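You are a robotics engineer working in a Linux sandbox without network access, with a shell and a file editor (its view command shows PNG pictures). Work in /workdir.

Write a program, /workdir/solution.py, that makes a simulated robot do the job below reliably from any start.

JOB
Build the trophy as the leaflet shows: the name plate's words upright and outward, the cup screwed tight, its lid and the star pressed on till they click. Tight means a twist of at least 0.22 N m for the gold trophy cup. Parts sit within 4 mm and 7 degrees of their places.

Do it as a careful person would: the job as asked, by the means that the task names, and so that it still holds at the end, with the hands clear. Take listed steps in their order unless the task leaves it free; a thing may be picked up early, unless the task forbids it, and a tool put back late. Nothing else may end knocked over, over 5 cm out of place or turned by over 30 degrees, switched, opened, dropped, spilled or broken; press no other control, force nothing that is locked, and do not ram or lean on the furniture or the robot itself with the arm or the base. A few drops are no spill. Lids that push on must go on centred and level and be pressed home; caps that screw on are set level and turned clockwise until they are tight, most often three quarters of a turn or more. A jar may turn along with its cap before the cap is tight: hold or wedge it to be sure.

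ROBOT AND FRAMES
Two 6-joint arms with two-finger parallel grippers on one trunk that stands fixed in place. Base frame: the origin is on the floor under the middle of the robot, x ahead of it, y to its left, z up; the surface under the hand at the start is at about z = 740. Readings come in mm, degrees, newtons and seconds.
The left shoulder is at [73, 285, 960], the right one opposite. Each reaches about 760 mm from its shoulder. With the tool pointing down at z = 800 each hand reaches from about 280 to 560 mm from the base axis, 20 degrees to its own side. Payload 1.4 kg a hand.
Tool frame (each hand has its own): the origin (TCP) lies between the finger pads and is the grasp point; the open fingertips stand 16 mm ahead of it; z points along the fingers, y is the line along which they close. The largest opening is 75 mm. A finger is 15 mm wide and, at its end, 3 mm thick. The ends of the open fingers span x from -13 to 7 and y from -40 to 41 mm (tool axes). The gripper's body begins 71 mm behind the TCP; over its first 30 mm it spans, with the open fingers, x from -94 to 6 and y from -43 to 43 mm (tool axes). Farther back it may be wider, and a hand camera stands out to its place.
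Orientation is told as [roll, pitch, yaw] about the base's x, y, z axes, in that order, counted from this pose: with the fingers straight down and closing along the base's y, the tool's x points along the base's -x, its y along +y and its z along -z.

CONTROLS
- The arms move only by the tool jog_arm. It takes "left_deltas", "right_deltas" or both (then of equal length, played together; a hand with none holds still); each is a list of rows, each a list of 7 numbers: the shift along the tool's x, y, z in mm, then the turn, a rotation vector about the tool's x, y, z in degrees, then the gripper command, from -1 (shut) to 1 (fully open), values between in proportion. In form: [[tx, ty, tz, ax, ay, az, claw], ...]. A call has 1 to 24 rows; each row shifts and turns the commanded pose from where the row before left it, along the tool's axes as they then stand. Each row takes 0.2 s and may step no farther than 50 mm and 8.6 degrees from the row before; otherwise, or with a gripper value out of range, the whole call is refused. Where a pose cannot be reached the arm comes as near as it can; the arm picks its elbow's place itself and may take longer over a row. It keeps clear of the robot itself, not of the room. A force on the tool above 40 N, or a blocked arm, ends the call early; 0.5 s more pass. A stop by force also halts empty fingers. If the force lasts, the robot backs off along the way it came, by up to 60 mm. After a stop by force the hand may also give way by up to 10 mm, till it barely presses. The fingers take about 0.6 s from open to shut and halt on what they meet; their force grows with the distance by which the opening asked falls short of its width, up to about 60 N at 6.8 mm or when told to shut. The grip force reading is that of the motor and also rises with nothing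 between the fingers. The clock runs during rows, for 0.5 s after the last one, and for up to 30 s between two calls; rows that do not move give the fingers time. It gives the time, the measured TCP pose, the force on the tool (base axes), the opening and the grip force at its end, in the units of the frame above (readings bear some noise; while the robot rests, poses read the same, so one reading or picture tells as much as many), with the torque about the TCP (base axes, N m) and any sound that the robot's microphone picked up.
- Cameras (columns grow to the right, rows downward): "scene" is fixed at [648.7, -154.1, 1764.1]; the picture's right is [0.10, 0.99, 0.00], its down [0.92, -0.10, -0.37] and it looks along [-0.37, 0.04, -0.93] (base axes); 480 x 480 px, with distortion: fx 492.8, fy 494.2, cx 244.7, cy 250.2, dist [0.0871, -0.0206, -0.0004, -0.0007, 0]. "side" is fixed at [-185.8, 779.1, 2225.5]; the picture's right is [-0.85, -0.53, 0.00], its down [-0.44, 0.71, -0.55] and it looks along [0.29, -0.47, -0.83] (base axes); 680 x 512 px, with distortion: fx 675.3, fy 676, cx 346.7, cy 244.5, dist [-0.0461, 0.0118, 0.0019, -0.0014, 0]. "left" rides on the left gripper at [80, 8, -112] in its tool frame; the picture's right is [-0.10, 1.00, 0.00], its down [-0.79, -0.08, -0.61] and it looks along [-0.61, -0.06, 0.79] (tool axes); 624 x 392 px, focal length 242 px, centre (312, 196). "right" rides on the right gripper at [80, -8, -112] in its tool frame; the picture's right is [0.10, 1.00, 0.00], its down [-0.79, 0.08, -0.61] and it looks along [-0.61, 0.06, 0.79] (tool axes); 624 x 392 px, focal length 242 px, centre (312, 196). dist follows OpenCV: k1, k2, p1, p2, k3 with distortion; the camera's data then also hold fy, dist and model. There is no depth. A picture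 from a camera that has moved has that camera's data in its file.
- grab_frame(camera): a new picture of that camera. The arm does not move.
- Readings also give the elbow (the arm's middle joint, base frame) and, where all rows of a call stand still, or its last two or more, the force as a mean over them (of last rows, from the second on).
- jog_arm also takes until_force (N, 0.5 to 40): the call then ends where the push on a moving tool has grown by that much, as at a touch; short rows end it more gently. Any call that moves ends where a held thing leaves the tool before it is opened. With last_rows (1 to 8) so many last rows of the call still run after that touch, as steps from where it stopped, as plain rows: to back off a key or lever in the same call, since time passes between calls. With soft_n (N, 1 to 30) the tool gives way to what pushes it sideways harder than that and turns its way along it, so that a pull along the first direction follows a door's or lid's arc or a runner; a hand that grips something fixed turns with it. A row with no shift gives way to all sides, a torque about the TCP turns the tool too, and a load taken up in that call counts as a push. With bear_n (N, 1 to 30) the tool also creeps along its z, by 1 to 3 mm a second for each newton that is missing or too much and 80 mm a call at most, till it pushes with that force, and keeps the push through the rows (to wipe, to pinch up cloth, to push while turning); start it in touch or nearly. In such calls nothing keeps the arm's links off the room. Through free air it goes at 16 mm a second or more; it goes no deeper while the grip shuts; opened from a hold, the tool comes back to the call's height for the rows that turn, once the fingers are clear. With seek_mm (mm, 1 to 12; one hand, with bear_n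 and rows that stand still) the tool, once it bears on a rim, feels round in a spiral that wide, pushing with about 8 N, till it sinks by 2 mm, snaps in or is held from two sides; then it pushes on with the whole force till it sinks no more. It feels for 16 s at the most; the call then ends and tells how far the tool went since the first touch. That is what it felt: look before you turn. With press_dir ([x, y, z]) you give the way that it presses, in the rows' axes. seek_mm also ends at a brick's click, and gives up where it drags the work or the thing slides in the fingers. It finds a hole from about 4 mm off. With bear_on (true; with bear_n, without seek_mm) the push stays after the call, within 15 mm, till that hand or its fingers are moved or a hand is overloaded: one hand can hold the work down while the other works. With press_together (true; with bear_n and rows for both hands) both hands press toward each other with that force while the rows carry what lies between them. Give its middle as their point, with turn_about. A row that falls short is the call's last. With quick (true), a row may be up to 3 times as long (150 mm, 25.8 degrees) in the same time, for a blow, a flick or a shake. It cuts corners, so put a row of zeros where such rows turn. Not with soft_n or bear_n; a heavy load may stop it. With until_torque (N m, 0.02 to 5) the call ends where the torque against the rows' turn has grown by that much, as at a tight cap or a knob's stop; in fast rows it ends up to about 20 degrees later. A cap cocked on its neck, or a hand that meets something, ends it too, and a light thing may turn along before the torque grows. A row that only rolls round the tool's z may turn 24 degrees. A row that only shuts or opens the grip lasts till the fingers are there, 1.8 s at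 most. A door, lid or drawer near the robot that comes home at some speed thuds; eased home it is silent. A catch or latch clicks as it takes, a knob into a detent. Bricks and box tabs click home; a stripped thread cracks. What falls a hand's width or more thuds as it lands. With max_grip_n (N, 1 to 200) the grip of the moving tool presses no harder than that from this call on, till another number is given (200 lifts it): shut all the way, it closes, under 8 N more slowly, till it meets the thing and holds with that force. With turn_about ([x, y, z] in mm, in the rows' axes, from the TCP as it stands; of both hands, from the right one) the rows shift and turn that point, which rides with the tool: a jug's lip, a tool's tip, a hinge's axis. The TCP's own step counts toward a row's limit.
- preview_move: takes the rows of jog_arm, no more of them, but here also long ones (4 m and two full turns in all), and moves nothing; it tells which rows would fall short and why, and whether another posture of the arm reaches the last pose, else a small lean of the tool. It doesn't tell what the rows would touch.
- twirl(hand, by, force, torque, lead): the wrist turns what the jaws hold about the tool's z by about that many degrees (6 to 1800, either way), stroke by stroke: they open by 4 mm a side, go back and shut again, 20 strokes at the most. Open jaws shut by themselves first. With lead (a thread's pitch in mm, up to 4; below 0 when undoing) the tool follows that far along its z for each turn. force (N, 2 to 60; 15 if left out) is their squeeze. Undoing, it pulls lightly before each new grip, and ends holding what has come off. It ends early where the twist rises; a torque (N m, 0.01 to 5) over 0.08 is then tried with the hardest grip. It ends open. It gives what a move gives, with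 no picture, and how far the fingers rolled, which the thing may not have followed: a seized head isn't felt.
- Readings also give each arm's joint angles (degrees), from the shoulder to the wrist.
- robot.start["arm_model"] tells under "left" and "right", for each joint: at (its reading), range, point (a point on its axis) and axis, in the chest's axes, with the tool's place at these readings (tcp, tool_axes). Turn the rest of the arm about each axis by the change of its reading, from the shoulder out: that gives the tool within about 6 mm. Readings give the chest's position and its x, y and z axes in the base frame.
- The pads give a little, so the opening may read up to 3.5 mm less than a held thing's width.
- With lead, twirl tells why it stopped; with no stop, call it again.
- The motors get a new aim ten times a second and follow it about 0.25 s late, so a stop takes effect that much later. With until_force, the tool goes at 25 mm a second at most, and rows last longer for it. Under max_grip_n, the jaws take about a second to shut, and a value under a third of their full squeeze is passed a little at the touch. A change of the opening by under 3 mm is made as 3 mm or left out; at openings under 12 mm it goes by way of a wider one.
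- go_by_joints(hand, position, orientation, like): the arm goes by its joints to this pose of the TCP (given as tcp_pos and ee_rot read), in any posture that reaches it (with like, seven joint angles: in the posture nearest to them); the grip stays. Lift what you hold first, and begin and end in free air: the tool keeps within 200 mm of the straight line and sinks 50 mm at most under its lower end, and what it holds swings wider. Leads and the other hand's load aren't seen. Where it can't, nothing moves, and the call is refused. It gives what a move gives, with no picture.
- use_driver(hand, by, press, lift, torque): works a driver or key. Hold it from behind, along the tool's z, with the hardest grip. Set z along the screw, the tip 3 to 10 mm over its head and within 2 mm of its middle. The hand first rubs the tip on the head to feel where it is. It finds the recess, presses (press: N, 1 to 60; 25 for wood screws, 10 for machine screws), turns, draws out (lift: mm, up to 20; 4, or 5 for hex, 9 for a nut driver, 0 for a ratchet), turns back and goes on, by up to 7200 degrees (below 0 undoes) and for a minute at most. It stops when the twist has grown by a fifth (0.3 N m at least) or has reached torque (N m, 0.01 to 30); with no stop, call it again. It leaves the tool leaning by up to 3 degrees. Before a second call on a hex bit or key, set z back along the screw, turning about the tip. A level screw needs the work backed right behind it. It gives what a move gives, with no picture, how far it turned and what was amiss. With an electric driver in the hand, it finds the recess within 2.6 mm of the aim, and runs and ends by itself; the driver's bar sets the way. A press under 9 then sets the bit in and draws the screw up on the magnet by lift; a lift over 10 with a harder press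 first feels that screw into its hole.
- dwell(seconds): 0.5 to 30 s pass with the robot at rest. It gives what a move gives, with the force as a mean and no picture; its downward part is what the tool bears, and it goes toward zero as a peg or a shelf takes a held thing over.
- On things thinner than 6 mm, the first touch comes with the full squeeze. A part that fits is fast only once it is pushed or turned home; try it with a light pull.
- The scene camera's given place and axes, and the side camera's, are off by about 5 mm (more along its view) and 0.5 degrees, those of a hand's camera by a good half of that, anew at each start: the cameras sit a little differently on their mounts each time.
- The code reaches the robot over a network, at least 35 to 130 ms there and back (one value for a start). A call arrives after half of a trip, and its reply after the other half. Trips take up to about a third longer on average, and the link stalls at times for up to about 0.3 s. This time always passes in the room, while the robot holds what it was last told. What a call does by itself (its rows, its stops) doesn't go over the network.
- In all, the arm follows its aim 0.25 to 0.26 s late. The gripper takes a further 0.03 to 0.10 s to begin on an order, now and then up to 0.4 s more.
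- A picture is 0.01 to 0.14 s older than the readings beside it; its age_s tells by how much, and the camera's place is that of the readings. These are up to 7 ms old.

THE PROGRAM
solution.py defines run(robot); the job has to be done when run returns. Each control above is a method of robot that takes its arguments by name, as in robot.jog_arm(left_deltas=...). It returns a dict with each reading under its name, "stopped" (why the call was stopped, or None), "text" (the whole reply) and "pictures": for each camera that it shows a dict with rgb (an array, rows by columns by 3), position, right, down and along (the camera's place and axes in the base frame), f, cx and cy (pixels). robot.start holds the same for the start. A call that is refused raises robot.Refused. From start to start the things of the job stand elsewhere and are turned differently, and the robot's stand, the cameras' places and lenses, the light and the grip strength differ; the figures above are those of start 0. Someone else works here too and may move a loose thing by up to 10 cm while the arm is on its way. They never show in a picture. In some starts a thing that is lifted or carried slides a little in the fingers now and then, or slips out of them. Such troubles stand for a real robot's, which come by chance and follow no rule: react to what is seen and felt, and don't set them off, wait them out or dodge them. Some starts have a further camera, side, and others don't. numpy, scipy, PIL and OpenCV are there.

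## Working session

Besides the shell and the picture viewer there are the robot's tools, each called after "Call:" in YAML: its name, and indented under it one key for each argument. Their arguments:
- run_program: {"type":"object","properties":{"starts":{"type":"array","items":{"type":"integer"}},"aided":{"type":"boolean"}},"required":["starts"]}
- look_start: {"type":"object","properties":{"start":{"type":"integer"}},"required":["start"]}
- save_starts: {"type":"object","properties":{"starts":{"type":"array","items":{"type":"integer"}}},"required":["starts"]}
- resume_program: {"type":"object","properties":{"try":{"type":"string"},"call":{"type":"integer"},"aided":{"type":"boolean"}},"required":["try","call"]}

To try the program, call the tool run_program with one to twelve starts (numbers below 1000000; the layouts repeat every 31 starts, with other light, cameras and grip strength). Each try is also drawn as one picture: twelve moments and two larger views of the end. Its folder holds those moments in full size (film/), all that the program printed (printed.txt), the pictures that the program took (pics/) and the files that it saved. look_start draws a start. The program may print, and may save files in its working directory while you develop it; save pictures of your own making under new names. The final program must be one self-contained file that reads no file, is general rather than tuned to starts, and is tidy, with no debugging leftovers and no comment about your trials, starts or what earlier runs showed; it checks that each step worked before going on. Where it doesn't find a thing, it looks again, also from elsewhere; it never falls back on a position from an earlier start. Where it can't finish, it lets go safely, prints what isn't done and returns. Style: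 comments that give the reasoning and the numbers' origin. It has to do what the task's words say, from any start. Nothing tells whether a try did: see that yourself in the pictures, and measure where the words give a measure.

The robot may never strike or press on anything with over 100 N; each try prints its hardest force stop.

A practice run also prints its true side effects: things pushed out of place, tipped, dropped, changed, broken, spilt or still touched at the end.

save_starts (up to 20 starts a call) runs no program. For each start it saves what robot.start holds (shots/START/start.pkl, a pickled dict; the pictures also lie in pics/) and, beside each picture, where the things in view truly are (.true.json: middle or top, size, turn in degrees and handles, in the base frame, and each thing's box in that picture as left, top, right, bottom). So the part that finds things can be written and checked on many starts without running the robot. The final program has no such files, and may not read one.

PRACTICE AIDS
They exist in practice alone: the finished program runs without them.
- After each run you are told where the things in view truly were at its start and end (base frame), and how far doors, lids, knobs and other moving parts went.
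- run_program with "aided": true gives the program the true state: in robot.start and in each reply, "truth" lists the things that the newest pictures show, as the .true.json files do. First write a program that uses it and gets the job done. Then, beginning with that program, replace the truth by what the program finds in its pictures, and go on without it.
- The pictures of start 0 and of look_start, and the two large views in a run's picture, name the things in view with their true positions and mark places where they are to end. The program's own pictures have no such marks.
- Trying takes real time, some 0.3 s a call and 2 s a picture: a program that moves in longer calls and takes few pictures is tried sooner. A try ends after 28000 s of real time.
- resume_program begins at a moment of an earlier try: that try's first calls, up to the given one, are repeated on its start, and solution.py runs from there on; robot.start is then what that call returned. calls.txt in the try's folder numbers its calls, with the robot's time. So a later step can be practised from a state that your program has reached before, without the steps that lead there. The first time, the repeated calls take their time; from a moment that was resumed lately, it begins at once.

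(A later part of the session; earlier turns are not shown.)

```bash
cd /workdir && cat src/i_hands.py
```

```text
# ---------------------------------------------------------------------------------------------
# Fetching things and setting them down.
# ---------------------------------------------------------------------------------------------

ANY_WAY = np.arange(0, 360, 15)


class Grip:
    """How the pads meet a part.

    height: on the z axis of a frame in the part. ahead: of the TCP. width: of the part there.
    squeeze: in N. floor: the fingertips' least height. spins, leans: the tool's turns about
    that axis and from it. price: counts against this grip in planning.
    """

    def __init__(self, height, ahead, width, squeeze, floor,
                 spins=ANY_WAY, leans=np.arange(0, 360, 5), frame=np.eye(4), price=0):
        self.width, self.squeeze, self.floor, self.frame, self.price = width, squeeze, floor, frame, price
        self.pads, self.opening = carry(frame, height * Z), min(width + 24, 75)
        pad = shift(0.45 * ahead - 4, 0, ahead)         # on the finger's slanting middle line
        tools = frame @ shift(height * Z) @ turn(Z, spins)[:, None] @ turn(Y, -np.array(leans)) @ DOWN @ inverse(pad)
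        self.tools = tools.reshape(-1, 4, 4)

    def tools_for(self, pose):
        """The tool's poses on a part at that pose, with the fingers pointing down and clear of the table."""
        tools, frame = pose @ self.tools, pose @ self.frame
        # The jaws close level, but round a part that lies on its side they may turn by 30 degrees.
        standing = frame[2, 2] > 0.9
        tools = tools[(abs(tools[..., 2, 1]) < (0.06 if abs(frame[2, 2]) > 0.9 else 0.51)) & (tools[..., 2, 2] < -0.45)]
        lowest = fingertip_height(tools) - abs(tools[..., 2, 1]) * self.opening / 2
        floor = frame[2, 3] + self.floor if standing else TABLE - 1.5
        return shift(np.maximum(floor - lowest, 0)[:, None] * Z) @ tools


def by_foot(height, ahead, width):
    """A grip on a toppled part, from its side or from below, that leaves its head free for the other hand."""
    return Grip(height, ahead, width, 40, 0, np.r_[-30:31:15, 150:211:15], np.arange(65, 296, 10))


def across_star(x, y, spin, width):
    """A grip on the lying star, at that place from its middle."""
    return Grip(5, 9, width, 25, -1.5, [spin, spin + 180], frame=inverse(STAR_LYING) @ shift(x, y, 0))


def across_plate(y, spin, width):
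    """A grip on the lying plate, that far from its middle toward a long edge."""
    return Grip(1, 14, width, 50, -1.5, [spin, spin + 180], np.arange(-50, 51, 5),
                inverse(resting('plate')) @ shift(0, y, 0), 1)


# Heights and widths are the models'. A part's first grip is for putting it in, its second for holding it out.
# The base is carried by what is still bare of its rod, and at last by the cup; leaning by more than
# 40 degrees, the wrist can't lift it.
# The plate is best held by its ends, where the camera sees its face, and else by its faces; the leans
# keep the hand off the rod. The star is held out by its lower points.
GRIPS = {'base': [*(Grip(125, 0, 6, 60, floor, leans=np.arange(-40, 41, 5)) for floor in (62, 134, 163)),
                  Grip(214, 2, 55.2, 60, 180, leans=[-15, 0, 15])],
         'plate': [Grip(33, 9, 62, 50, 27, [90], np.arange(40, 65, 5)),
                   Grip(33, 14, 62, 50, 0, [90, 270], np.r_[75:106:5, 255:286:5]),
                   Grip(33, 9, 2, 50, 27, [0, 180], np.r_[-50:-10:5, 60], price=10)],
         'drum': [Grip(9, 9, 55.7, 40, 1), by_foot(7, 9, 55.7)],
         'dish': [Grip(4, 10, 53.6, 40, -1.5), by_foot(4, 9, 53.6)],
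         'column': [Grip(60, 0, 39.1, 30, 20), by_foot(12, 4, 39.1)],
         'top': [Grip(10, 9, 47.7, 40, 1), by_foot(9, 9, 47.7)],
         'stem': [Grip(26, 4, 24, 60, 6), by_foot(2, 5, 32)],
         'cup': [Grip(54, 2, 55.2, 40, 20), by_foot(34, 4, 53)],
         'lid': [Grip(26, 8, 15.8, 40, 19), by_foot(7.4, 8, 56)],
         'star': [Grip(35.9, 5, 36.1, 60, 0, [90], [22]), across_star(0, 16, 90, 22.3)]}
# Further grips, only for moving these two away from where they are hard to take.
SPARE_GRIPS = {'plate': [across_plate(0, 0, 38), *(across_plate(y, 90, 62) for y in (-12, 0, 12))],
               'star': [across_star(0, -5.8, 90, 36.1), across_star(0, 5.6, 0, 49),
                        across_star(3.5, 4.9, 54, 36.1), across_star(-3.5, 4.9, -54, 36.1)]}
FINGERTIP = np.array([[x, 0, FINGER[-1][0], 1] for x in FINGER[-1][1:3]])
BASE_WEIGHT = 8.0                               # N, weighed by the arm

# A way to move a thing: the arm, its grip, the tool's pose in the thing's frame, and where to.
Plan = namedtuple('Plan', 'cost arm grip tool target')


def lack(value, wanted, unit):
    """The price of a value that falls short of the wanted one. A price of 1 is a slight drawback, 10 a grave one."""
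    return (np.maximum(wanted - value, 0) / unit) ** 2


def leaning(tools):
    """The angles by which tools lean from pointing straight down."""
    return np.degrees(np.arccos(np.clip(-tools[..., 2, 2], -1, 1)))


def fingertip_height(tools):
    return (tools[..., 2, :] @ FINGERTIP.T).min(-1)


def backed(tools, top):
    """The tool poses drawn back along their own axes, till the fingertips are 22 mm over that height."""
    length = np.clip((top + 22 - fingertip_height(tools)) / np.maximum(-tools[..., 2, 2], 0.1), 35, 110)
    return tools @ shift(-length[..., None] * Z)


def all_ways(spots, rest=np.eye(4)):
    """Poses on these spots, in every heading."""
    return (shift(spots)[:, None] @ turn(Z, ANY_WAY) @ rest).reshape(-1, 4, 4)


def crowding(arm, tools, opening, other_tool, other_opening):
    """How awkwardly near to the other hand each of these tool poses brings an arm's hand."""
    own, theirs = (S[S[:, 3] > 0] for S in (hand_spheres(arm.side, opening), hand_spheres(-arm.side, other_opening)))
    centres = carry(other_tool, theirs[:, :3])
    gap = np.array([(cdist(carry(tool, own[:, :3]), centres) - own[:, 3:] - theirs[:, 3]).min() for tool in tools])
    return np.where(gap > 25, lack(gap, 70, 15), np.inf)


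class Handler(Bench):
    def strain(self, arm, stages, opening, skip):
        """How awkward it is to lead the tool through these stages (each an array of poses); inf if it can't."""
        q = arm.rig.joints(np.array(stages))
        spare = leeway(q).min(0)
        cost = np.full(len(spare), np.inf)
        q, spare, able = q[:, spare > 1.5], spare[spare > 1.5], spare > 1.5
        if able.any():
            gap = self.room.clearance(arm, q, opening, skip=(*skip, 'other arm'), floor=False).min(0)
            # Best are 14 degrees to each joint's limit, a straight wrist, and 15 mm to everything.
            cost[able] = lack(spare, 14, 5) + ((q[0, :, 4] - 90) / 30) ** 2 + (q[0, :, 5] / 80) ** 2
            cost[able] += np.where(gap > 1, lack(gap, 15, 7), np.inf)
            # The robot's shelf shouldn't come between the camera and what the fingers hold.
            eye, aim = (place(np.array(stages)[:, able] @ T) for T in (arm.rig.mount, shift(25 * Z)))
            share = np.clip((eye - SHELF)[..., 2] / np.maximum(eye - aim, 1)[..., 2], 0, 1)
            cost[able] += lack((eye[..., 0] + share * (aim - eye)[..., 0]).min(0), SHELF[0] + 20, 8)
        return cost

    def company(self, name):
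        """The obstacles that a hand has to come near in taking a thing."""
        return ('base', 'rod') if name == 'base' else (name, 'stand') if self.raised(name) else (name,)

    def grasps(self, name, arms, grips):
        """For each arm and grip: the tool's poses in the thing's frame, and how awkward each is to take."""
        for arm, grip in itertools.product(arms, grips):
            if arm.held == name and arm.grip is grip:
                yield arm, grip, inverse(arm.hold)[None], np.zeros(1)
            elif name in self.poses and not arm.held and len(tools := grip.tools_for(self.poses[name])):
                stages = [tools, backed(tools, self.top(name)), shift(20 * Z) @ tools]
                taking = grip.price + self.strain(arm, stages, grip.opening, self.company(name))
                # A grip that has failed may well fail again, and so may those within about 30 mm and degrees of it.
                for miss in self.misses:
                    apart = norm(place(tools) - place(miss), axis=1) + norm(rotvec(tools @ inverse(miss)), axis=1)
                    taking += 6 * np.exp(-apart / 30)
                yield arm, grip, inverse(self.poses[name]) @ tools[taking < np.inf], taking[taking < np.inf]

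    def plan(self, name, targets, prices=0.0, rises=(0, 30), dips=(), skip=(), lean=60, grasps=None):
        """The easiest way to take a thing and bring it to one of the target poses, each with its price.

        rises: the heights over a target through which it has to pass. dips: turns about its y axis for
        which there had better be room. lean: the most that the tool may lean from the vertical there.
        Returns None if there is no way.
        """
        best = Plan(np.inf, *[None] * 4)
        grips = [GRIPS[name][len(set(self.built) & {'column', 'stem', 'cup'})]] if name == 'base' else GRIPS[name]
        for arm, grip, tools, taking in self.grasps(name, self.arms, grips) if grasps is None else grasps:
            leans = np.degrees(np.arccos(np.clip(-targets[:, 2, :3] @ tools[:, :3, 2].T, -1, 1)))
            # A first sieve: the wrist can't be farther from the shoulder than the arm is long.
            spans = cdist(place(inverse(targets) @ shift(shoulder(arm.side))), place(tools @ shift(-44, 0, -240)))
            least = np.reshape(prices, (-1, 1)) + taking + (leans / 25) ** 2
            least = np.where((leans <= lean + 1) & (spans < 545), least, np.inf)
            order = np.argsort(least, axis=None)
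            for first in range(0, min(len(order), 40000), 500):
                m, n = np.unravel_index(order[first:first + 500], least.shape)
                if least[m[0], n[0]] >= best.cost:
                    break
                ends = targets[m] @ tools[n]
                stages = [shift(rise * Z) @ ends for rise in rises] + [shift(rises[0] * Z) @ ends @ shift(-50 * Z)]
                near = (*self.company(name), *skip)
                cost = least[m, n] + self.strain(arm, stages, grip.opening, near)
                if dips:
                    stages += [targets[m] @ turn(Y, dip) @ tools[n] for dip in dips]
                    cost = np.minimum(cost + 6, least[m, n] + self.strain(arm, stages, grip.opening, near))
                k = cost.argmin()
                if cost[k] < best.cost:
                    best = Plan(cost[k], arm, grip, tools[n[k]], targets[m[k]])
        return best if best.arm else None

    def close_on(self, arm, name, grip, pose, goal):
        """Shuts the jaws on a thing at that pose, with the tool at the goal."""
        if norm(place(arm.pose) - place(goal)) > 2.5:
            arm.nudge(goal, free=False)
        width = arm.shut(grip.squeeze)
        print('    shut', name, width, place(arm.pose) - place(goal), rotvec(arm.pose @ inverse(goal)))  #DBG
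        # The pads give by up to 3.5 mm.
        if not max(grip.width - 4.5, 0.5) < width < grip.width + 2.5:
            self.misses.append(goal)
            self.let_go(arm, carry(pose, self.model(name).points)[:, 2].max())
            raise Trouble(f'the fingers did not close on the {name} as they should')
        hold = inverse(arm.pose) @ pose
        arm.held, arm.grip = name, grip
        arm.hold = arm.first_hold = shift(-carry(hold, grip.pads)[1] * Y) @ hold

    def fetch(self, name, plan):
        """Looks at the thing from close by, takes it, and lifts it clear."""
        arm = plan.arm
        self.park(arm.other)
        if arm.held == name:
            return
        arm.open(plan.grip.opening)
        self.travel(arm, backed(self.poses[name] @ plan.tool, self.top(name)))
        pose = self.locate(arm, name)
        goal = pose @ plan.tool
        arm.settle(backed(goal, self.top(name)), tries=1)
        # The last mm go straight down: fingertips that meet the table stay where they meet it.
        near = shift(8 * Z) @ goal @ shift(-5 * Z)
        arm.line(near)
        arm.settle(near, tries=2)
        arm.line(near, shift(5 * Z) @ goal, goal, pace=3, free=False)
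        if name == 'plate' and self.lies(name):
            # The fingertips have to reach past it, or else bear down, or they would ride up over its 2 mm.
            if self.raised(name):
                arm.line(goal := shift(-4 * Z) @ goal, pace=3, free=False)
            if not self.raised(name) or (arm.pose - goal)[2, 3] > 2:
                arm.press(7)
        self.close_on(arm, name, plan.grip, pose, goal)
        self.note(name, None)
        self.lost_at = place(pose)
        arm.push = BASE_WEIGHT * Z * (name == 'base')
        arm.line(shift(20 * Z) @ arm.pose, pace=6)
        self.observe(arm)

    def withdraw(self, arm, goal):
        """Moves the tool straight toward a pose, as far as the arm reaches and keeps off the robot itself."""
        poses = np.array([between(arm.pose, goal, part) for part in np.linspace(0, 1, 11)])
        q = arm.rig.joints(poses)
        centres, radii = self.room.body(arm, np.nan_to_num(q), arm.opening)
        gap = (self.room.own_gap(arm, np.nan_to_num(q), centres) - radii)[:, :-8].min(1)
        reached = np.cumprod((leeway(q) > min(leeway(arm.q) - 0.5, 1)) & (gap > min(gap[0] - 1, 3))).sum()
        if reached > 1:
            arm.line(poses[reached - 1])

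    def let_go(self, arm, top):
        """Opens the fingers and draws them back till they are over that height."""
        arm.open(arm.opening + 20)
        self.withdraw(arm, backed(arm.pose, top))
        if fingertip_height(arm.pose) < top + 10:
            self.withdraw(arm, shift((top + 20 - fingertip_height(arm.pose)) * Z) @ arm.pose)

    def set_down(self, arm, target):
        name, goal = arm.held, target @ inverse(arm.hold)
        self.travel(arm, shift(25 * Z) @ goal)
        self.observe(arm)
        # If the thing has shifted in the fingers, the table will turn it back; only its height matters.
        planned, lowest = (carry(pose, self.model(name).points)[:, 2].min() for pose in (target, goal @ arm.hold))
        goal = shift((planned - lowest) * Z) @ goal
        arm.settle(shift(8 * Z) @ goal, tries=1)
        arm.line(shift(-2 * Z) @ goal, pace=3, free=False)
        if arm.push.any():
            arm.press(0)
        if name == 'star':
            middle = carry(target, MODELS[name].middle)
            target = shift(*middle[:2], TABLE) @ turn(Z, heading(target[:3, 2]) + 90) @ STAR_LYING
        self.note(name, target)
        self.let_go(arm, self.top(name))
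        self.locate(arm, name)

    def free_spots(self, name):
        """Places on the table with room for a thing, and the room to spare at each."""
        spots = np.dstack([self.room.centres, np.full(Room.CELLS, TABLE)])[::2, ::2].reshape(-1, 3)
        radius, skip = (66, (name, 'rod')) if name == 'base' else (32, (name,))
        # A hand needs no room at the table's edge, so a mm to spare counts threefold there.
        spare = np.minimum(self.room.gap(spots, skip) - radius, 3 * (self.room.lookup(self.room.table, spots) - radius))
        return spots[spare > 15], spare[spare > 15]

    def site_prices(self, spots):
        """How ill each spot suits the building: cup, lid and star need an upright tool high over it."""
        prices = []
        for arm in self.arms:
            radius = norm((spots - shoulder(arm.side))[:, :2], axis=1)
            # An upright tool reaches that high from about 220 to 345 mm out; a part beyond 570 mm has to be relayed.
            far = sum(norm((place(T) - shoulder(arm.side))[:2]) > 570
                      for name, T in self.poses.items() if name in ROUND)
            prices.append(((radius - 285) / 35) ** 2 + 0.7 * far)
        # The survey measures the arms over the parts, so they are less true far out to the sides.
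        return np.min(prices, 0) + lack(380, abs(spots[:, 1]), 80)

    def put_away(self, arm):
        """Sets the held thing down on the nearest free spot, the way it was picked up."""
        name, arm.hold = arm.held, arm.first_hold
        spots, spare = self.free_spots(name)
        prices = norm((spots - place(arm.pose))[:, :2], axis=1) / 50 + lack(spare, 60, 20)
        self.lay(name, spots, prices)

    def relay(self, name, arms):
        """Moves a part to where these arms have it at hand: 400 mm out, mid-way in the reach of an upright tool."""
        spots, spare = self.free_spots(name)
        radii = np.array([norm((spots - shoulder(arm.side))[:, :2], axis=1) for arm in arms])
        spare = np.minimum(spare, spots[:, 0] - SHELF[0] - 32)
        self.lay(name, spots, (((radii - 400) / 50) ** 2).mean(0) + lack(spare, 80, 20))

    def lay(self, name, spots, prices):
        """Moves a thing to the best of these spots."""
        rests, grip = [resting(name)], next((arm.grip for arm in self.arms if arm.held == name), None)
        if grip is GRIPS['star'][0]:
            # Held along its axis, the star is stood on its peg at a slant, from which it sinks flat.
            rests = [shift(0, STAR_MIDDLE, 3) @ turn(X, 52) @ turn(Z, 180)]
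        elif name == 'plate' and grip in GRIPS[name][::2]:
            rests = [np.eye(4)]
        elif name in TILTS and (grip is GRIPS[name][1] or self.lies(name)):
            rests = toppled(name)
        targets = np.concatenate([all_ways(spots, rest) for rest in rests])
        self.move(name, targets, np.tile(np.repeat(prices, len(ANY_WAY)), len(rests)))

    def move(self, name, targets, prices=0.0):
        grasps = self.grasps(name, self.arms, GRIPS[name] + SPARE_GRIPS[name]) if name in SPARE_GRIPS else None
        plan = self.plan(name, targets, prices, grasps=grasps)
        if plan is None:
            raise Trouble(f'there is no way to move the {name}')
        print('  move', name, plan.arm.name, round(plan.cost, 1), place(plan.target), heading(plan.target[:3, 0]), angle(plan.tool[:3, 2], -Z))  #DBG
        self.fetch(name, plan)
        self.set_down(plan.arm, plan.target)

    def meetings(self, name, taker, takes):
        """Yields plans for the other hand to hold a part out, each with one of the taker's poses on the part."""
        giver = taker.other
        spots = np.mgrid[280:521:60, -120:121:80, 900:1061:80].reshape(3, -1).T
        wrists = (turn(X, np.arange(-60, 61, 20))[:, None] @ turn(Z, np.arange(-90, 91, 30))).reshape(-1, 4, 4)
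        tools = np.array([facing(taker.side, spot, np.arange(10, 91, 20)) for spot in spots])
        tools = (tools[..., None, :, :] @ wrists).reshape(-1, 4, 4)
        prices = self.strain(taker, [tools, tools @ shift(-70 * Z)], 60, ()) + (leaning(tools) / 25) ** 2
        tools, prices = tools[prices < 30], prices[prices < 30]
        # A part is passed low and well inside the table's edge: what falls may bounce about as far as it dropped.
        margins = self.room.lookup(self.room.table, place(tools))
        prices += np.minimum(lack(margins, tools[:, 2, 3] - TABLE - 30, 40), 16)
        grasps = self.grasps(name, [giver], [giver.grip if giver.held else GRIPS[name][1]])
        for take, (_, grip, own, taking) in itertools.product(takes, grasps):
            # The star's points leave so little to hold that it has to be taken in an easy, well measured posture.
            if len(own) and (name != 'star' or taking.min() < 4):
                grasp = giver, grip, own, taking + crowding(giver, own, grip.width, take, GRIPS[name][0].opening)
                if plan := self.plan(name, tools @ inverse(take), prices, (0,), lean=120, grasps=[grasp]):
                    yield plan, take

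    def hand_over(self, name, takers, flip=np.eye(4)):
        """Gets a part into one of these hands in the grip for putting it in, and returns that hand.

        A lying part can only be picked up from its side, but has to be put in along its axis. So the
        other hand picks it up and holds it out. flip: takes the part as if it were turned by that.
        """
        grip = GRIPS[name][0]
        takes = flip @ grip.tools[leaning(grip.tools) < 56]
        if name in ROUND:
            takes = takes[(leaning(takes) < 1) & (abs(takes[:, 0, 1]) > 0.999)]     # across the jaws that hold it
        for _ in range(3):
            options = [option for taker in takers for option in self.meetings(name, taker, takes)]
            if options:
                break
            self.relay(name, [taker.other for taker in takers])
        else:
            raise Trouble(f'the {name} cannot be held out')
        plan, take = min(options, key=lambda option: option[0].cost)
        giver, taker = plan.arm, plan.arm.other
        print('  pass', round(plan.cost, 1), place(plan.target), giver.rig.joints(plan.target @ plan.tool), taker.rig.joints(plan.target @ take))  #DBG
        self.fetch(name, plan)
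        mark('fetched')  #DBG
        self.travel(giver, plan.target @ inverse(giver.hold))
        self.observe(giver)
        taker.open(grip.opening)
        pose = giver.pose @ giver.hold
        self.lost_at = place(pose)
        self.travel(taker, pose @ take @ shift(-70 * Z))
        mark('met')  #DBG
        for back in (35, 12):
            pose = self.sight_held_out(taker, pose)
            taker.settle(pose @ take @ shift(-back * Z), tries=2)
        taker.line(pose @ take, pace=4)
        self.close_on(taker, name, grip, pose @ flip, pose @ take)
        giver.open(giver.opening + 12)
        self.withdraw(giver, giver.pose @ shift(-60 * Z))
        self.park(giver)
        giver.open(75)
        self.observe(taker)
        return taker

    def regrip_plate(self):
        """Passes the plate from hand to hand till it is held by its upper corners, its words toward the camera."""
        words = 0
        for _ in range(5):
            # Each pass changes the edge that is held and, unless the words are merely upside down, the face.
            flip = about(MODELS['plate'].middle, turn(Y if words else X, 180))
            takers = [arm.other for arm in self.arms if arm.held] or self.arms
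            words = self.read_plate(self.hand_over('plate', takers, flip))
            if words > 0:
                return
        raise Trouble('the words on the plate cannot be made out')

    @staticmethod
    def sight_held_out(taker, guess):
        """The pose of the part in the other hand, from a picture of the taker's camera."""
        view, giver = taker.look(), taker.other
        hand = fingers(giver.opening, 1).moved(guess @ inverse(giver.hold))
        fit = view.fit(MODELS[giver.held], guess, (4, 4, 4, 2, 2, 2), 14, hand)
        print('    held out', round(fit.support, 2), place(inverse(guess) @ fit.pose), rotvec(inverse(guess) @ fit.pose))  #DBG
        if fit.support < 0.45:
            giver.unsure = True
            raise Trouble(f'the {giver.held} is not seen in the other hand')
        return fit.pose

    def retreat(self, arm):
        """Takes a hand up out of harm's way, with what it still holds."""
        arm.resync()
        if arm.held and abs(arm.opening - arm.width) > min(0.5 * arm.width, 5):
            self.lost_at = place(arm.pose)
            arm.open(75)
        if arm.held == 'base':
            arm.push = BASE_WEIGHT * Z
            return self.put_away(arm)
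        if not arm.held and arm.claw < 1:
            self.let_go(arm, TABLE)
        lowest = carry(arm.pose, self.load(arm))[:, 2].min() if arm.held else fingertip_height(arm.pose)
        at_trophy = 'base' in self.poses and norm((place(arm.pose) - place(self.poses['base']))[:2]) < 60
        over = self.top('base') if at_trophy else TABLE + ROD_TIP
        if lowest < over + 20:
            self.withdraw(arm, shift((over + 25 - lowest) * Z) @ arm.pose)
        if not arm.held:
            arm.open(75)

    def clear_way(self, name):
        """Moves aside the things that keep both hands from a part, the nearest first."""
        here = place(self.poses[name])
        distances = {thing: norm(place(T) - here) for thing, T in self.poses.items()
                     if thing not in (name, 'stand', 'plate')}
        for thing in sorted(distances, key=distances.get):
            # A leaning hand, with its camera, overhangs the table by up to 200 mm.
            if distances[thing] > 200 or any(len(taking) for *_, taking in self.grasps(name, self.arms, GRIPS[name])):
                return
            spots, spare = self.free_spots(thing)
            prices = lack(norm(spots - here, axis=1), 300, 30) + lack(spare, 80, 20)
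            self.lay(thing, spots, prices + (thing == 'base') * self.site_prices(spots))

    def recover(self, part, again):
        """Finds out afresh where everything is. After a repeated mishap, the part is also found or taken anew."""
        for arm in self.arms:
            self.retreat(arm)
        if again and part in self.poses:
            self.lost_at = place(self.poses.pop(part))
        self.take_stock()
        doubtful = [arm for arm in self.arms if arm.held and (arm.unsure or again or arm.grip not in GRIPS[arm.held])]
        for arm in self.arms:
            arm.unsure = False
        for arm in doubtful:
            if arm.grip in GRIPS['plate']:
                self.regrip_plate()
            else:
                self.put_away(arm)
        if part in self.poses:
            self.clear_way(part)
```

```bash
cd /workdir && cat src/g_room.py src/z_run.py build.py ed.py
```

```text
# ---------------------------------------------------------------------------------------------
# Free space, and ways through it.
# ---------------------------------------------------------------------------------------------

SHELF = np.array([158.0, 0, 865])                # the upper front edge of the robot's own shelf, from its pictures


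def hand_spheres(side, opening):
    """Centres (tool frame) and radii of spheres that wrap the fingers, body, wrist and camera."""
    half = np.array(Finger(FINGER).corners)
    half = np.vstack([*half, *(half[:-1] + half[1:]) / 2]) + [0, opening / 2, 0]
    spheres = [(*p, 0) for p in np.vstack([half, half * [1, -1, 1]])]
    spheres += [(x, y, -80, 26) for x in (-72, -40, -10) for y in (-36, 0, 36)]
    spheres += [(-44, 0, -125, 36), (-44, 0, -165, 36), (80, 8 * side, -112, 24), (35, 0, -118, 14)]
    return np.array(spheres, float)


def cylinder_gap(points, x, y, radius, top):
    out, up = np.hypot(points[..., 0] - x, points[..., 1] - y) - radius, points[..., 2] - top
    return np.hypot(np.maximum(out, 0), np.maximum(up, 0)) + np.minimum(np.maximum(out, up), 0)


def facing(side, point, tilt, yaw=0.0):
    """A tool pose at the point: leaning away from the arm by tilt, then turned about the vertical."""
    return shift(point) @ turn(Z, heading(point - shoulder(side)) + yaw) @ turn(Y, -np.asarray(tilt)) @ DOWN


def polar(side, bearing, radius, z):
    return carry(turn(Z, bearing), radius * X) + shoulder(side) * [1, 1, 0] + z * Z


class Room:
    """Where the table lies, and what stands on or behind it."""

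    CELL, CORNER, CELLS = 10.0, np.array([0.0, -900.0]), (110, 180)     # a grid over the arms' reach

    def __init__(self):
        self.posts = {}                         # name -> [(x, y, radius, top)]
        self.centres = np.moveaxis(np.indices(self.CELLS), 0, -1) * self.CELL + self.CORNER
        self.walls = self.boards = np.full(self.CELLS, 999.0)
        self.table = np.zeros(self.CELLS)

    def lookup(self, grid, points):
        cells = np.clip((points[..., :2] - self.CORNER) / self.CELL + 0.5, 0, np.array(self.CELLS) - 1).astype(int)
        return grid[cells[..., 0], cells[..., 1]]

    def chart(self, views):
        """Table top is what shows green in at least two pictures; what rises behind it is in the way."""
        points, votes = np.dstack([self.centres, np.full(self.CELLS, TABLE)]), np.zeros(self.CELLS)
        for view in views:
            uv = view.pixels(points)
            green = cv2.erode((view.labels == GREEN).astype(np.uint8), np.ones((3, 3)))
            votes += cv2.remap(green, uv.astype(np.float32), None, cv2.INTER_NEAREST) * view.shows(uv)
        for x, y, radius, _ in itertools.chain(*self.posts.values()):
            votes[norm(self.centres - [x, y], axis=2) < radius + 15] = 2
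        disc = cv2.getStructuringElement(cv2.MORPH_ELLIPSE, (13, 13))       # fills in what the parts hide
        table = cv2.morphologyEx((votes >= 2).astype(np.uint8), cv2.MORPH_OPEN, np.ones((3, 3)))
        patches = cv2.connectedComponents(cv2.morphologyEx(table, cv2.MORPH_CLOSE, disc))[1]
        table = (patches == np.bincount(patches[patches > 0]).argmax()).astype(np.uint8)
        # Walls may stand anywhere round the table but between it and the robot. What hides a piece of
        # table within its outline is a lower board, such as the leaflet.
        robot = ((np.array([[0, -520], [0, 520]]) - self.CORNER) / self.CELL).astype(np.int32)[:, None, ::-1]
        within, free = (cv2.fillConvexPoly(np.zeros_like(table), cv2.convexHull(points), 1)
                        for points in (cv2.findNonZero(table), np.vstack([cv2.findNonZero(table), robot])))
        behind = (table == 0) & np.any([self.lookup(cv2.erode(table, np.ones((5, 5))), u * self.centres)
                                        for u in np.linspace(0.2, 1, 30)], axis=0)
        within = cv2.erode(within, np.ones((5, 5))) > 0

        def distance(blocked):
            inner, outer = (cv2.distanceTransform(m.astype(np.uint8), cv2.DIST_L2, 5) for m in (blocked, ~blocked))
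            return self.CELL * np.minimum(outer - inner, 99)

        self.walls = distance(behind & ~within | (free == 0))
        self.boards = distance(behind & within)
        self.table = distance(table == 0)

    def gap(self, points, skip=()):
        """Distance of points from the walls, the leaflet and all things but those in skip."""
        height = points[..., 2] - TABLE
        # The leaflet stands on the table, 265 mm high, and leans back by a third of that.
        gap = np.minimum(self.lookup(self.walls, points),
                         np.maximum(self.lookup(self.boards, points) + 0.3 * height, height - 275))
        for name, posts in self.posts.items():
            for post in posts if name not in skip else ():
                gap = np.minimum(gap, cylinder_gap(points, *post))
        return gap

    def body(self, arm, q, opening, load=None):
        """Spheres (centres for each posture, radii) of an arm with its hand and load."""
        spheres = hand_spheres(arm.side, opening)
        if load is not None:
            spheres = np.vstack([spheres, np.c_[load, np.zeros(len(load))]])
        tool, places, axes = chain(arm.side, q + arm.rig.errors[:6])
        hand = spheres[:, :3] @ np.swapaxes(tool[..., :3, :3], -1, -2) + place(tool)[..., None, :]
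        # By the fixed cameras' pictures, a motor stands 100 mm out along the fifth axis, and a bracket 65 mm
        # round the fourth joint. The last eight spheres are the two long links, which end in that joint.
        motor = places[..., 4, :] + 65 * arm.side * axes[..., 4, :]
        links = [places[..., k, :] * (1 - u) + places[..., k + 1, :] * u for k in (1, 2) for u in (0.25, 0.5, 0.75, 1)]
        centres = np.concatenate([hand, np.stack([motor, *links], -2)], -2) + arm.rig.errors[6:9]
        return centres, np.r_[spheres[:, 3], 38, [45] * 7, 65]

    def clearance(self, arm, q, opening, load=None, skip=(), floor=True):
        """The least gap round the arm for each posture in q. Without floor, fingers and load may touch the table."""
        q = np.nan_to_num(q)
        centres, radii = self.body(arm, q, opening, load)
        gap = np.minimum(self.gap(centres, skip), np.where(floor | (radii > 0), centres[..., 2] - TABLE, 999))
        gap[..., :-8] = np.minimum(gap, self.own_gap(arm, q, centres))[..., :-8]
        if 'other arm' not in skip:
            theirs, sizes = self.body(arm.other, arm.other.q, arm.other.opening)
            for centre, radius in [*zip(theirs[sizes > 0], sizes[sizes > 0]), (place(arm.other.pose), 10)]:
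                gap = np.minimum(gap, norm(centres - centre, axis=-1) - radius - 25)
        return (gap - radii).min(-1)

    @staticmethod
    def own_gap(arm, q, centres):
        """Distance from the robot's shelf and shoulders, both truly and as its controller reckons it."""
        drawn = (chain(arm.side, q)[0] @ inverse(arm.rig.tool(q)))[..., None, :3, :]
        points = np.array([centres, (drawn[..., :3] @ centres[..., None])[..., 0] + drawn[..., 3]])
        return np.min([np.maximum(points[..., 0] - SHELF[0], points[..., 2] - SHELF[2]),
                       *(cylinder_gap(points, *shoulder(side)[:2], 60, 1000) for side in (1, -1))], axis=(0, 1))

    def route(self, arm, goal, load=None):
        """Joint-space corners of the shortest of some ways to the goal that keeps 25 mm clear."""
        start, side = arm.q, arm.side
        # Postures to go by, from just over the parts to over the finished trophy; the higher, the more the tool leans.
        stations = [(radius, z, tilt)
                    for z, tilt in ((880, 0), (880, 30), (960, 10), (1020, 20), (1100, 35), (1180, 50))
                    for radius in (260, 340, 420, 500)]
        bends = arm.rig.joints(np.array([facing(side, polar(side, 0, r, z), tilt) for r, z, tilt in stations]))
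        ways = [[goal]]
        for bend in bends[leeway(bends) > 3]:
            a, m, b = (np.r_[q[0], bend[1:4], q[4:]] for q in (start, (start + goal) / 2, goal))
            level = [np.r_[q[0], bend[1:]] for q in (start, goal)]
            ways += [[a, goal], [m, goal], [b, goal], [a, b, goal], [*level, goal]]
        # Beside something tall, the hand has to go straight up first or come straight down.
        lifts = arm.rig.joints(shift(np.outer([60, 120, 180], Z)) @ arm.rig.tool(np.array([start, goal]))[:, None])
        up, down = (q[leeway(q) > 3] for q in lifts)
        ways += [[*first, *way[:-1], *last[::-1], goal]
                 for way in ways for first, last in ((up, ()), ((), down), (up, down))]

        def length(way):
            return norm(np.diff([start, *way], axis=0) * [2, 1, 1, 0.6, 0.6, 0.3], axis=1).sum()

        def dense(way):
            corners = np.vstack([start, way])
            return np.vstack([np.linspace(p, q, int(abs(q - p).max() / 2.5) + 2) for p, q in zip(corners, corners[1:])])

        best = (-np.inf, None)
        for way in sorted(ways, key=length):
            path = dense(way)
            gaps = self.clearance(arm, path, arm.opening, load)
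            travelled = np.r_[0, np.cumsum(norm(np.diff(place(chain(side, path)[0]), axis=0), axis=1))]
            # Near its ends a way can't be asked to keep much clearer than the ends themselves.
            possible = np.minimum(gaps[0] + 0.15 * travelled, gaps[-1] + 0.15 * (travelled[-1] - travelled))
            needed = np.minimum(25, possible - 4)
            best = max(best, ((gaps - needed).min(), way), key=lambda option: option[0])
            if best[0] >= 0:
                break
        if best[0] < -15:
            raise Trouble(f'there is no clear way for the {arm.name} arm')
        return best[1]


def run(robot):
    job = Job(robot)
    steps = job.steps()
    try:
        while steps:
            job.attempt(*steps[0][1:])
            print(f'Done: {steps.pop(0)[0]}.')
    except Trouble as trouble:
        print(f'Giving up, {trouble}. Not done: {"; ".join(step[0] for step in steps)}.')
    finally:
        job.stand_clear()
# build.py EXPERIMENT [RUN CALL] [NAME=VALUE ...] -> dev solution ; build.py final
import sys,glob,pickle,re
src=''.join(open(f).read() for f in sorted(glob.glob('/workdir/src/[a-y]_*.py')))
opts=[a for a in sys.argv if '=' in a]; argv=[a for a in sys.argv if '=' not in a]
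if argv[1]=='final':
    src=''.join(l for l in (src+open('/workdir/src/z_run.py').read()).splitlines(True) if not l.rstrip().endswith('#DBG'))
else:
    st=pickle.dumps(pickle.load(open(f'/workdir/runs/{argv[2]}/log.pkl','rb'))['states'][int(argv[3])]) if len(argv)>2 else None
    src+=open('/workdir/devhook.py').read()+f'RESUME={st!r}\nSTOP=RECOVER=None\n'+''.join(o+'\n' for o in opts)+open(argv[1]).read()
compile(src,'solution.py','exec'); open('/workdir/solution.py','w').write(src)
class Ed:
    def __init__(s,f): s.f='/workdir/src/'+f if '/' not in f else f; s.s=open(s.f).read()
    def save(s): open(s.f,'w').write(s.s)
    def sub(s,a,b):
        assert s.s.count(a)==1,(a,s.s.count(a)); s.s=s.s.replace(a,b); s.save()
    def span(s,a,b,new):
        i=s.s.index(a); j=s.s.index(b,i) if b else len(s.s); s.s=s.s[:i]+new+s.s[j:]; s.save()
```

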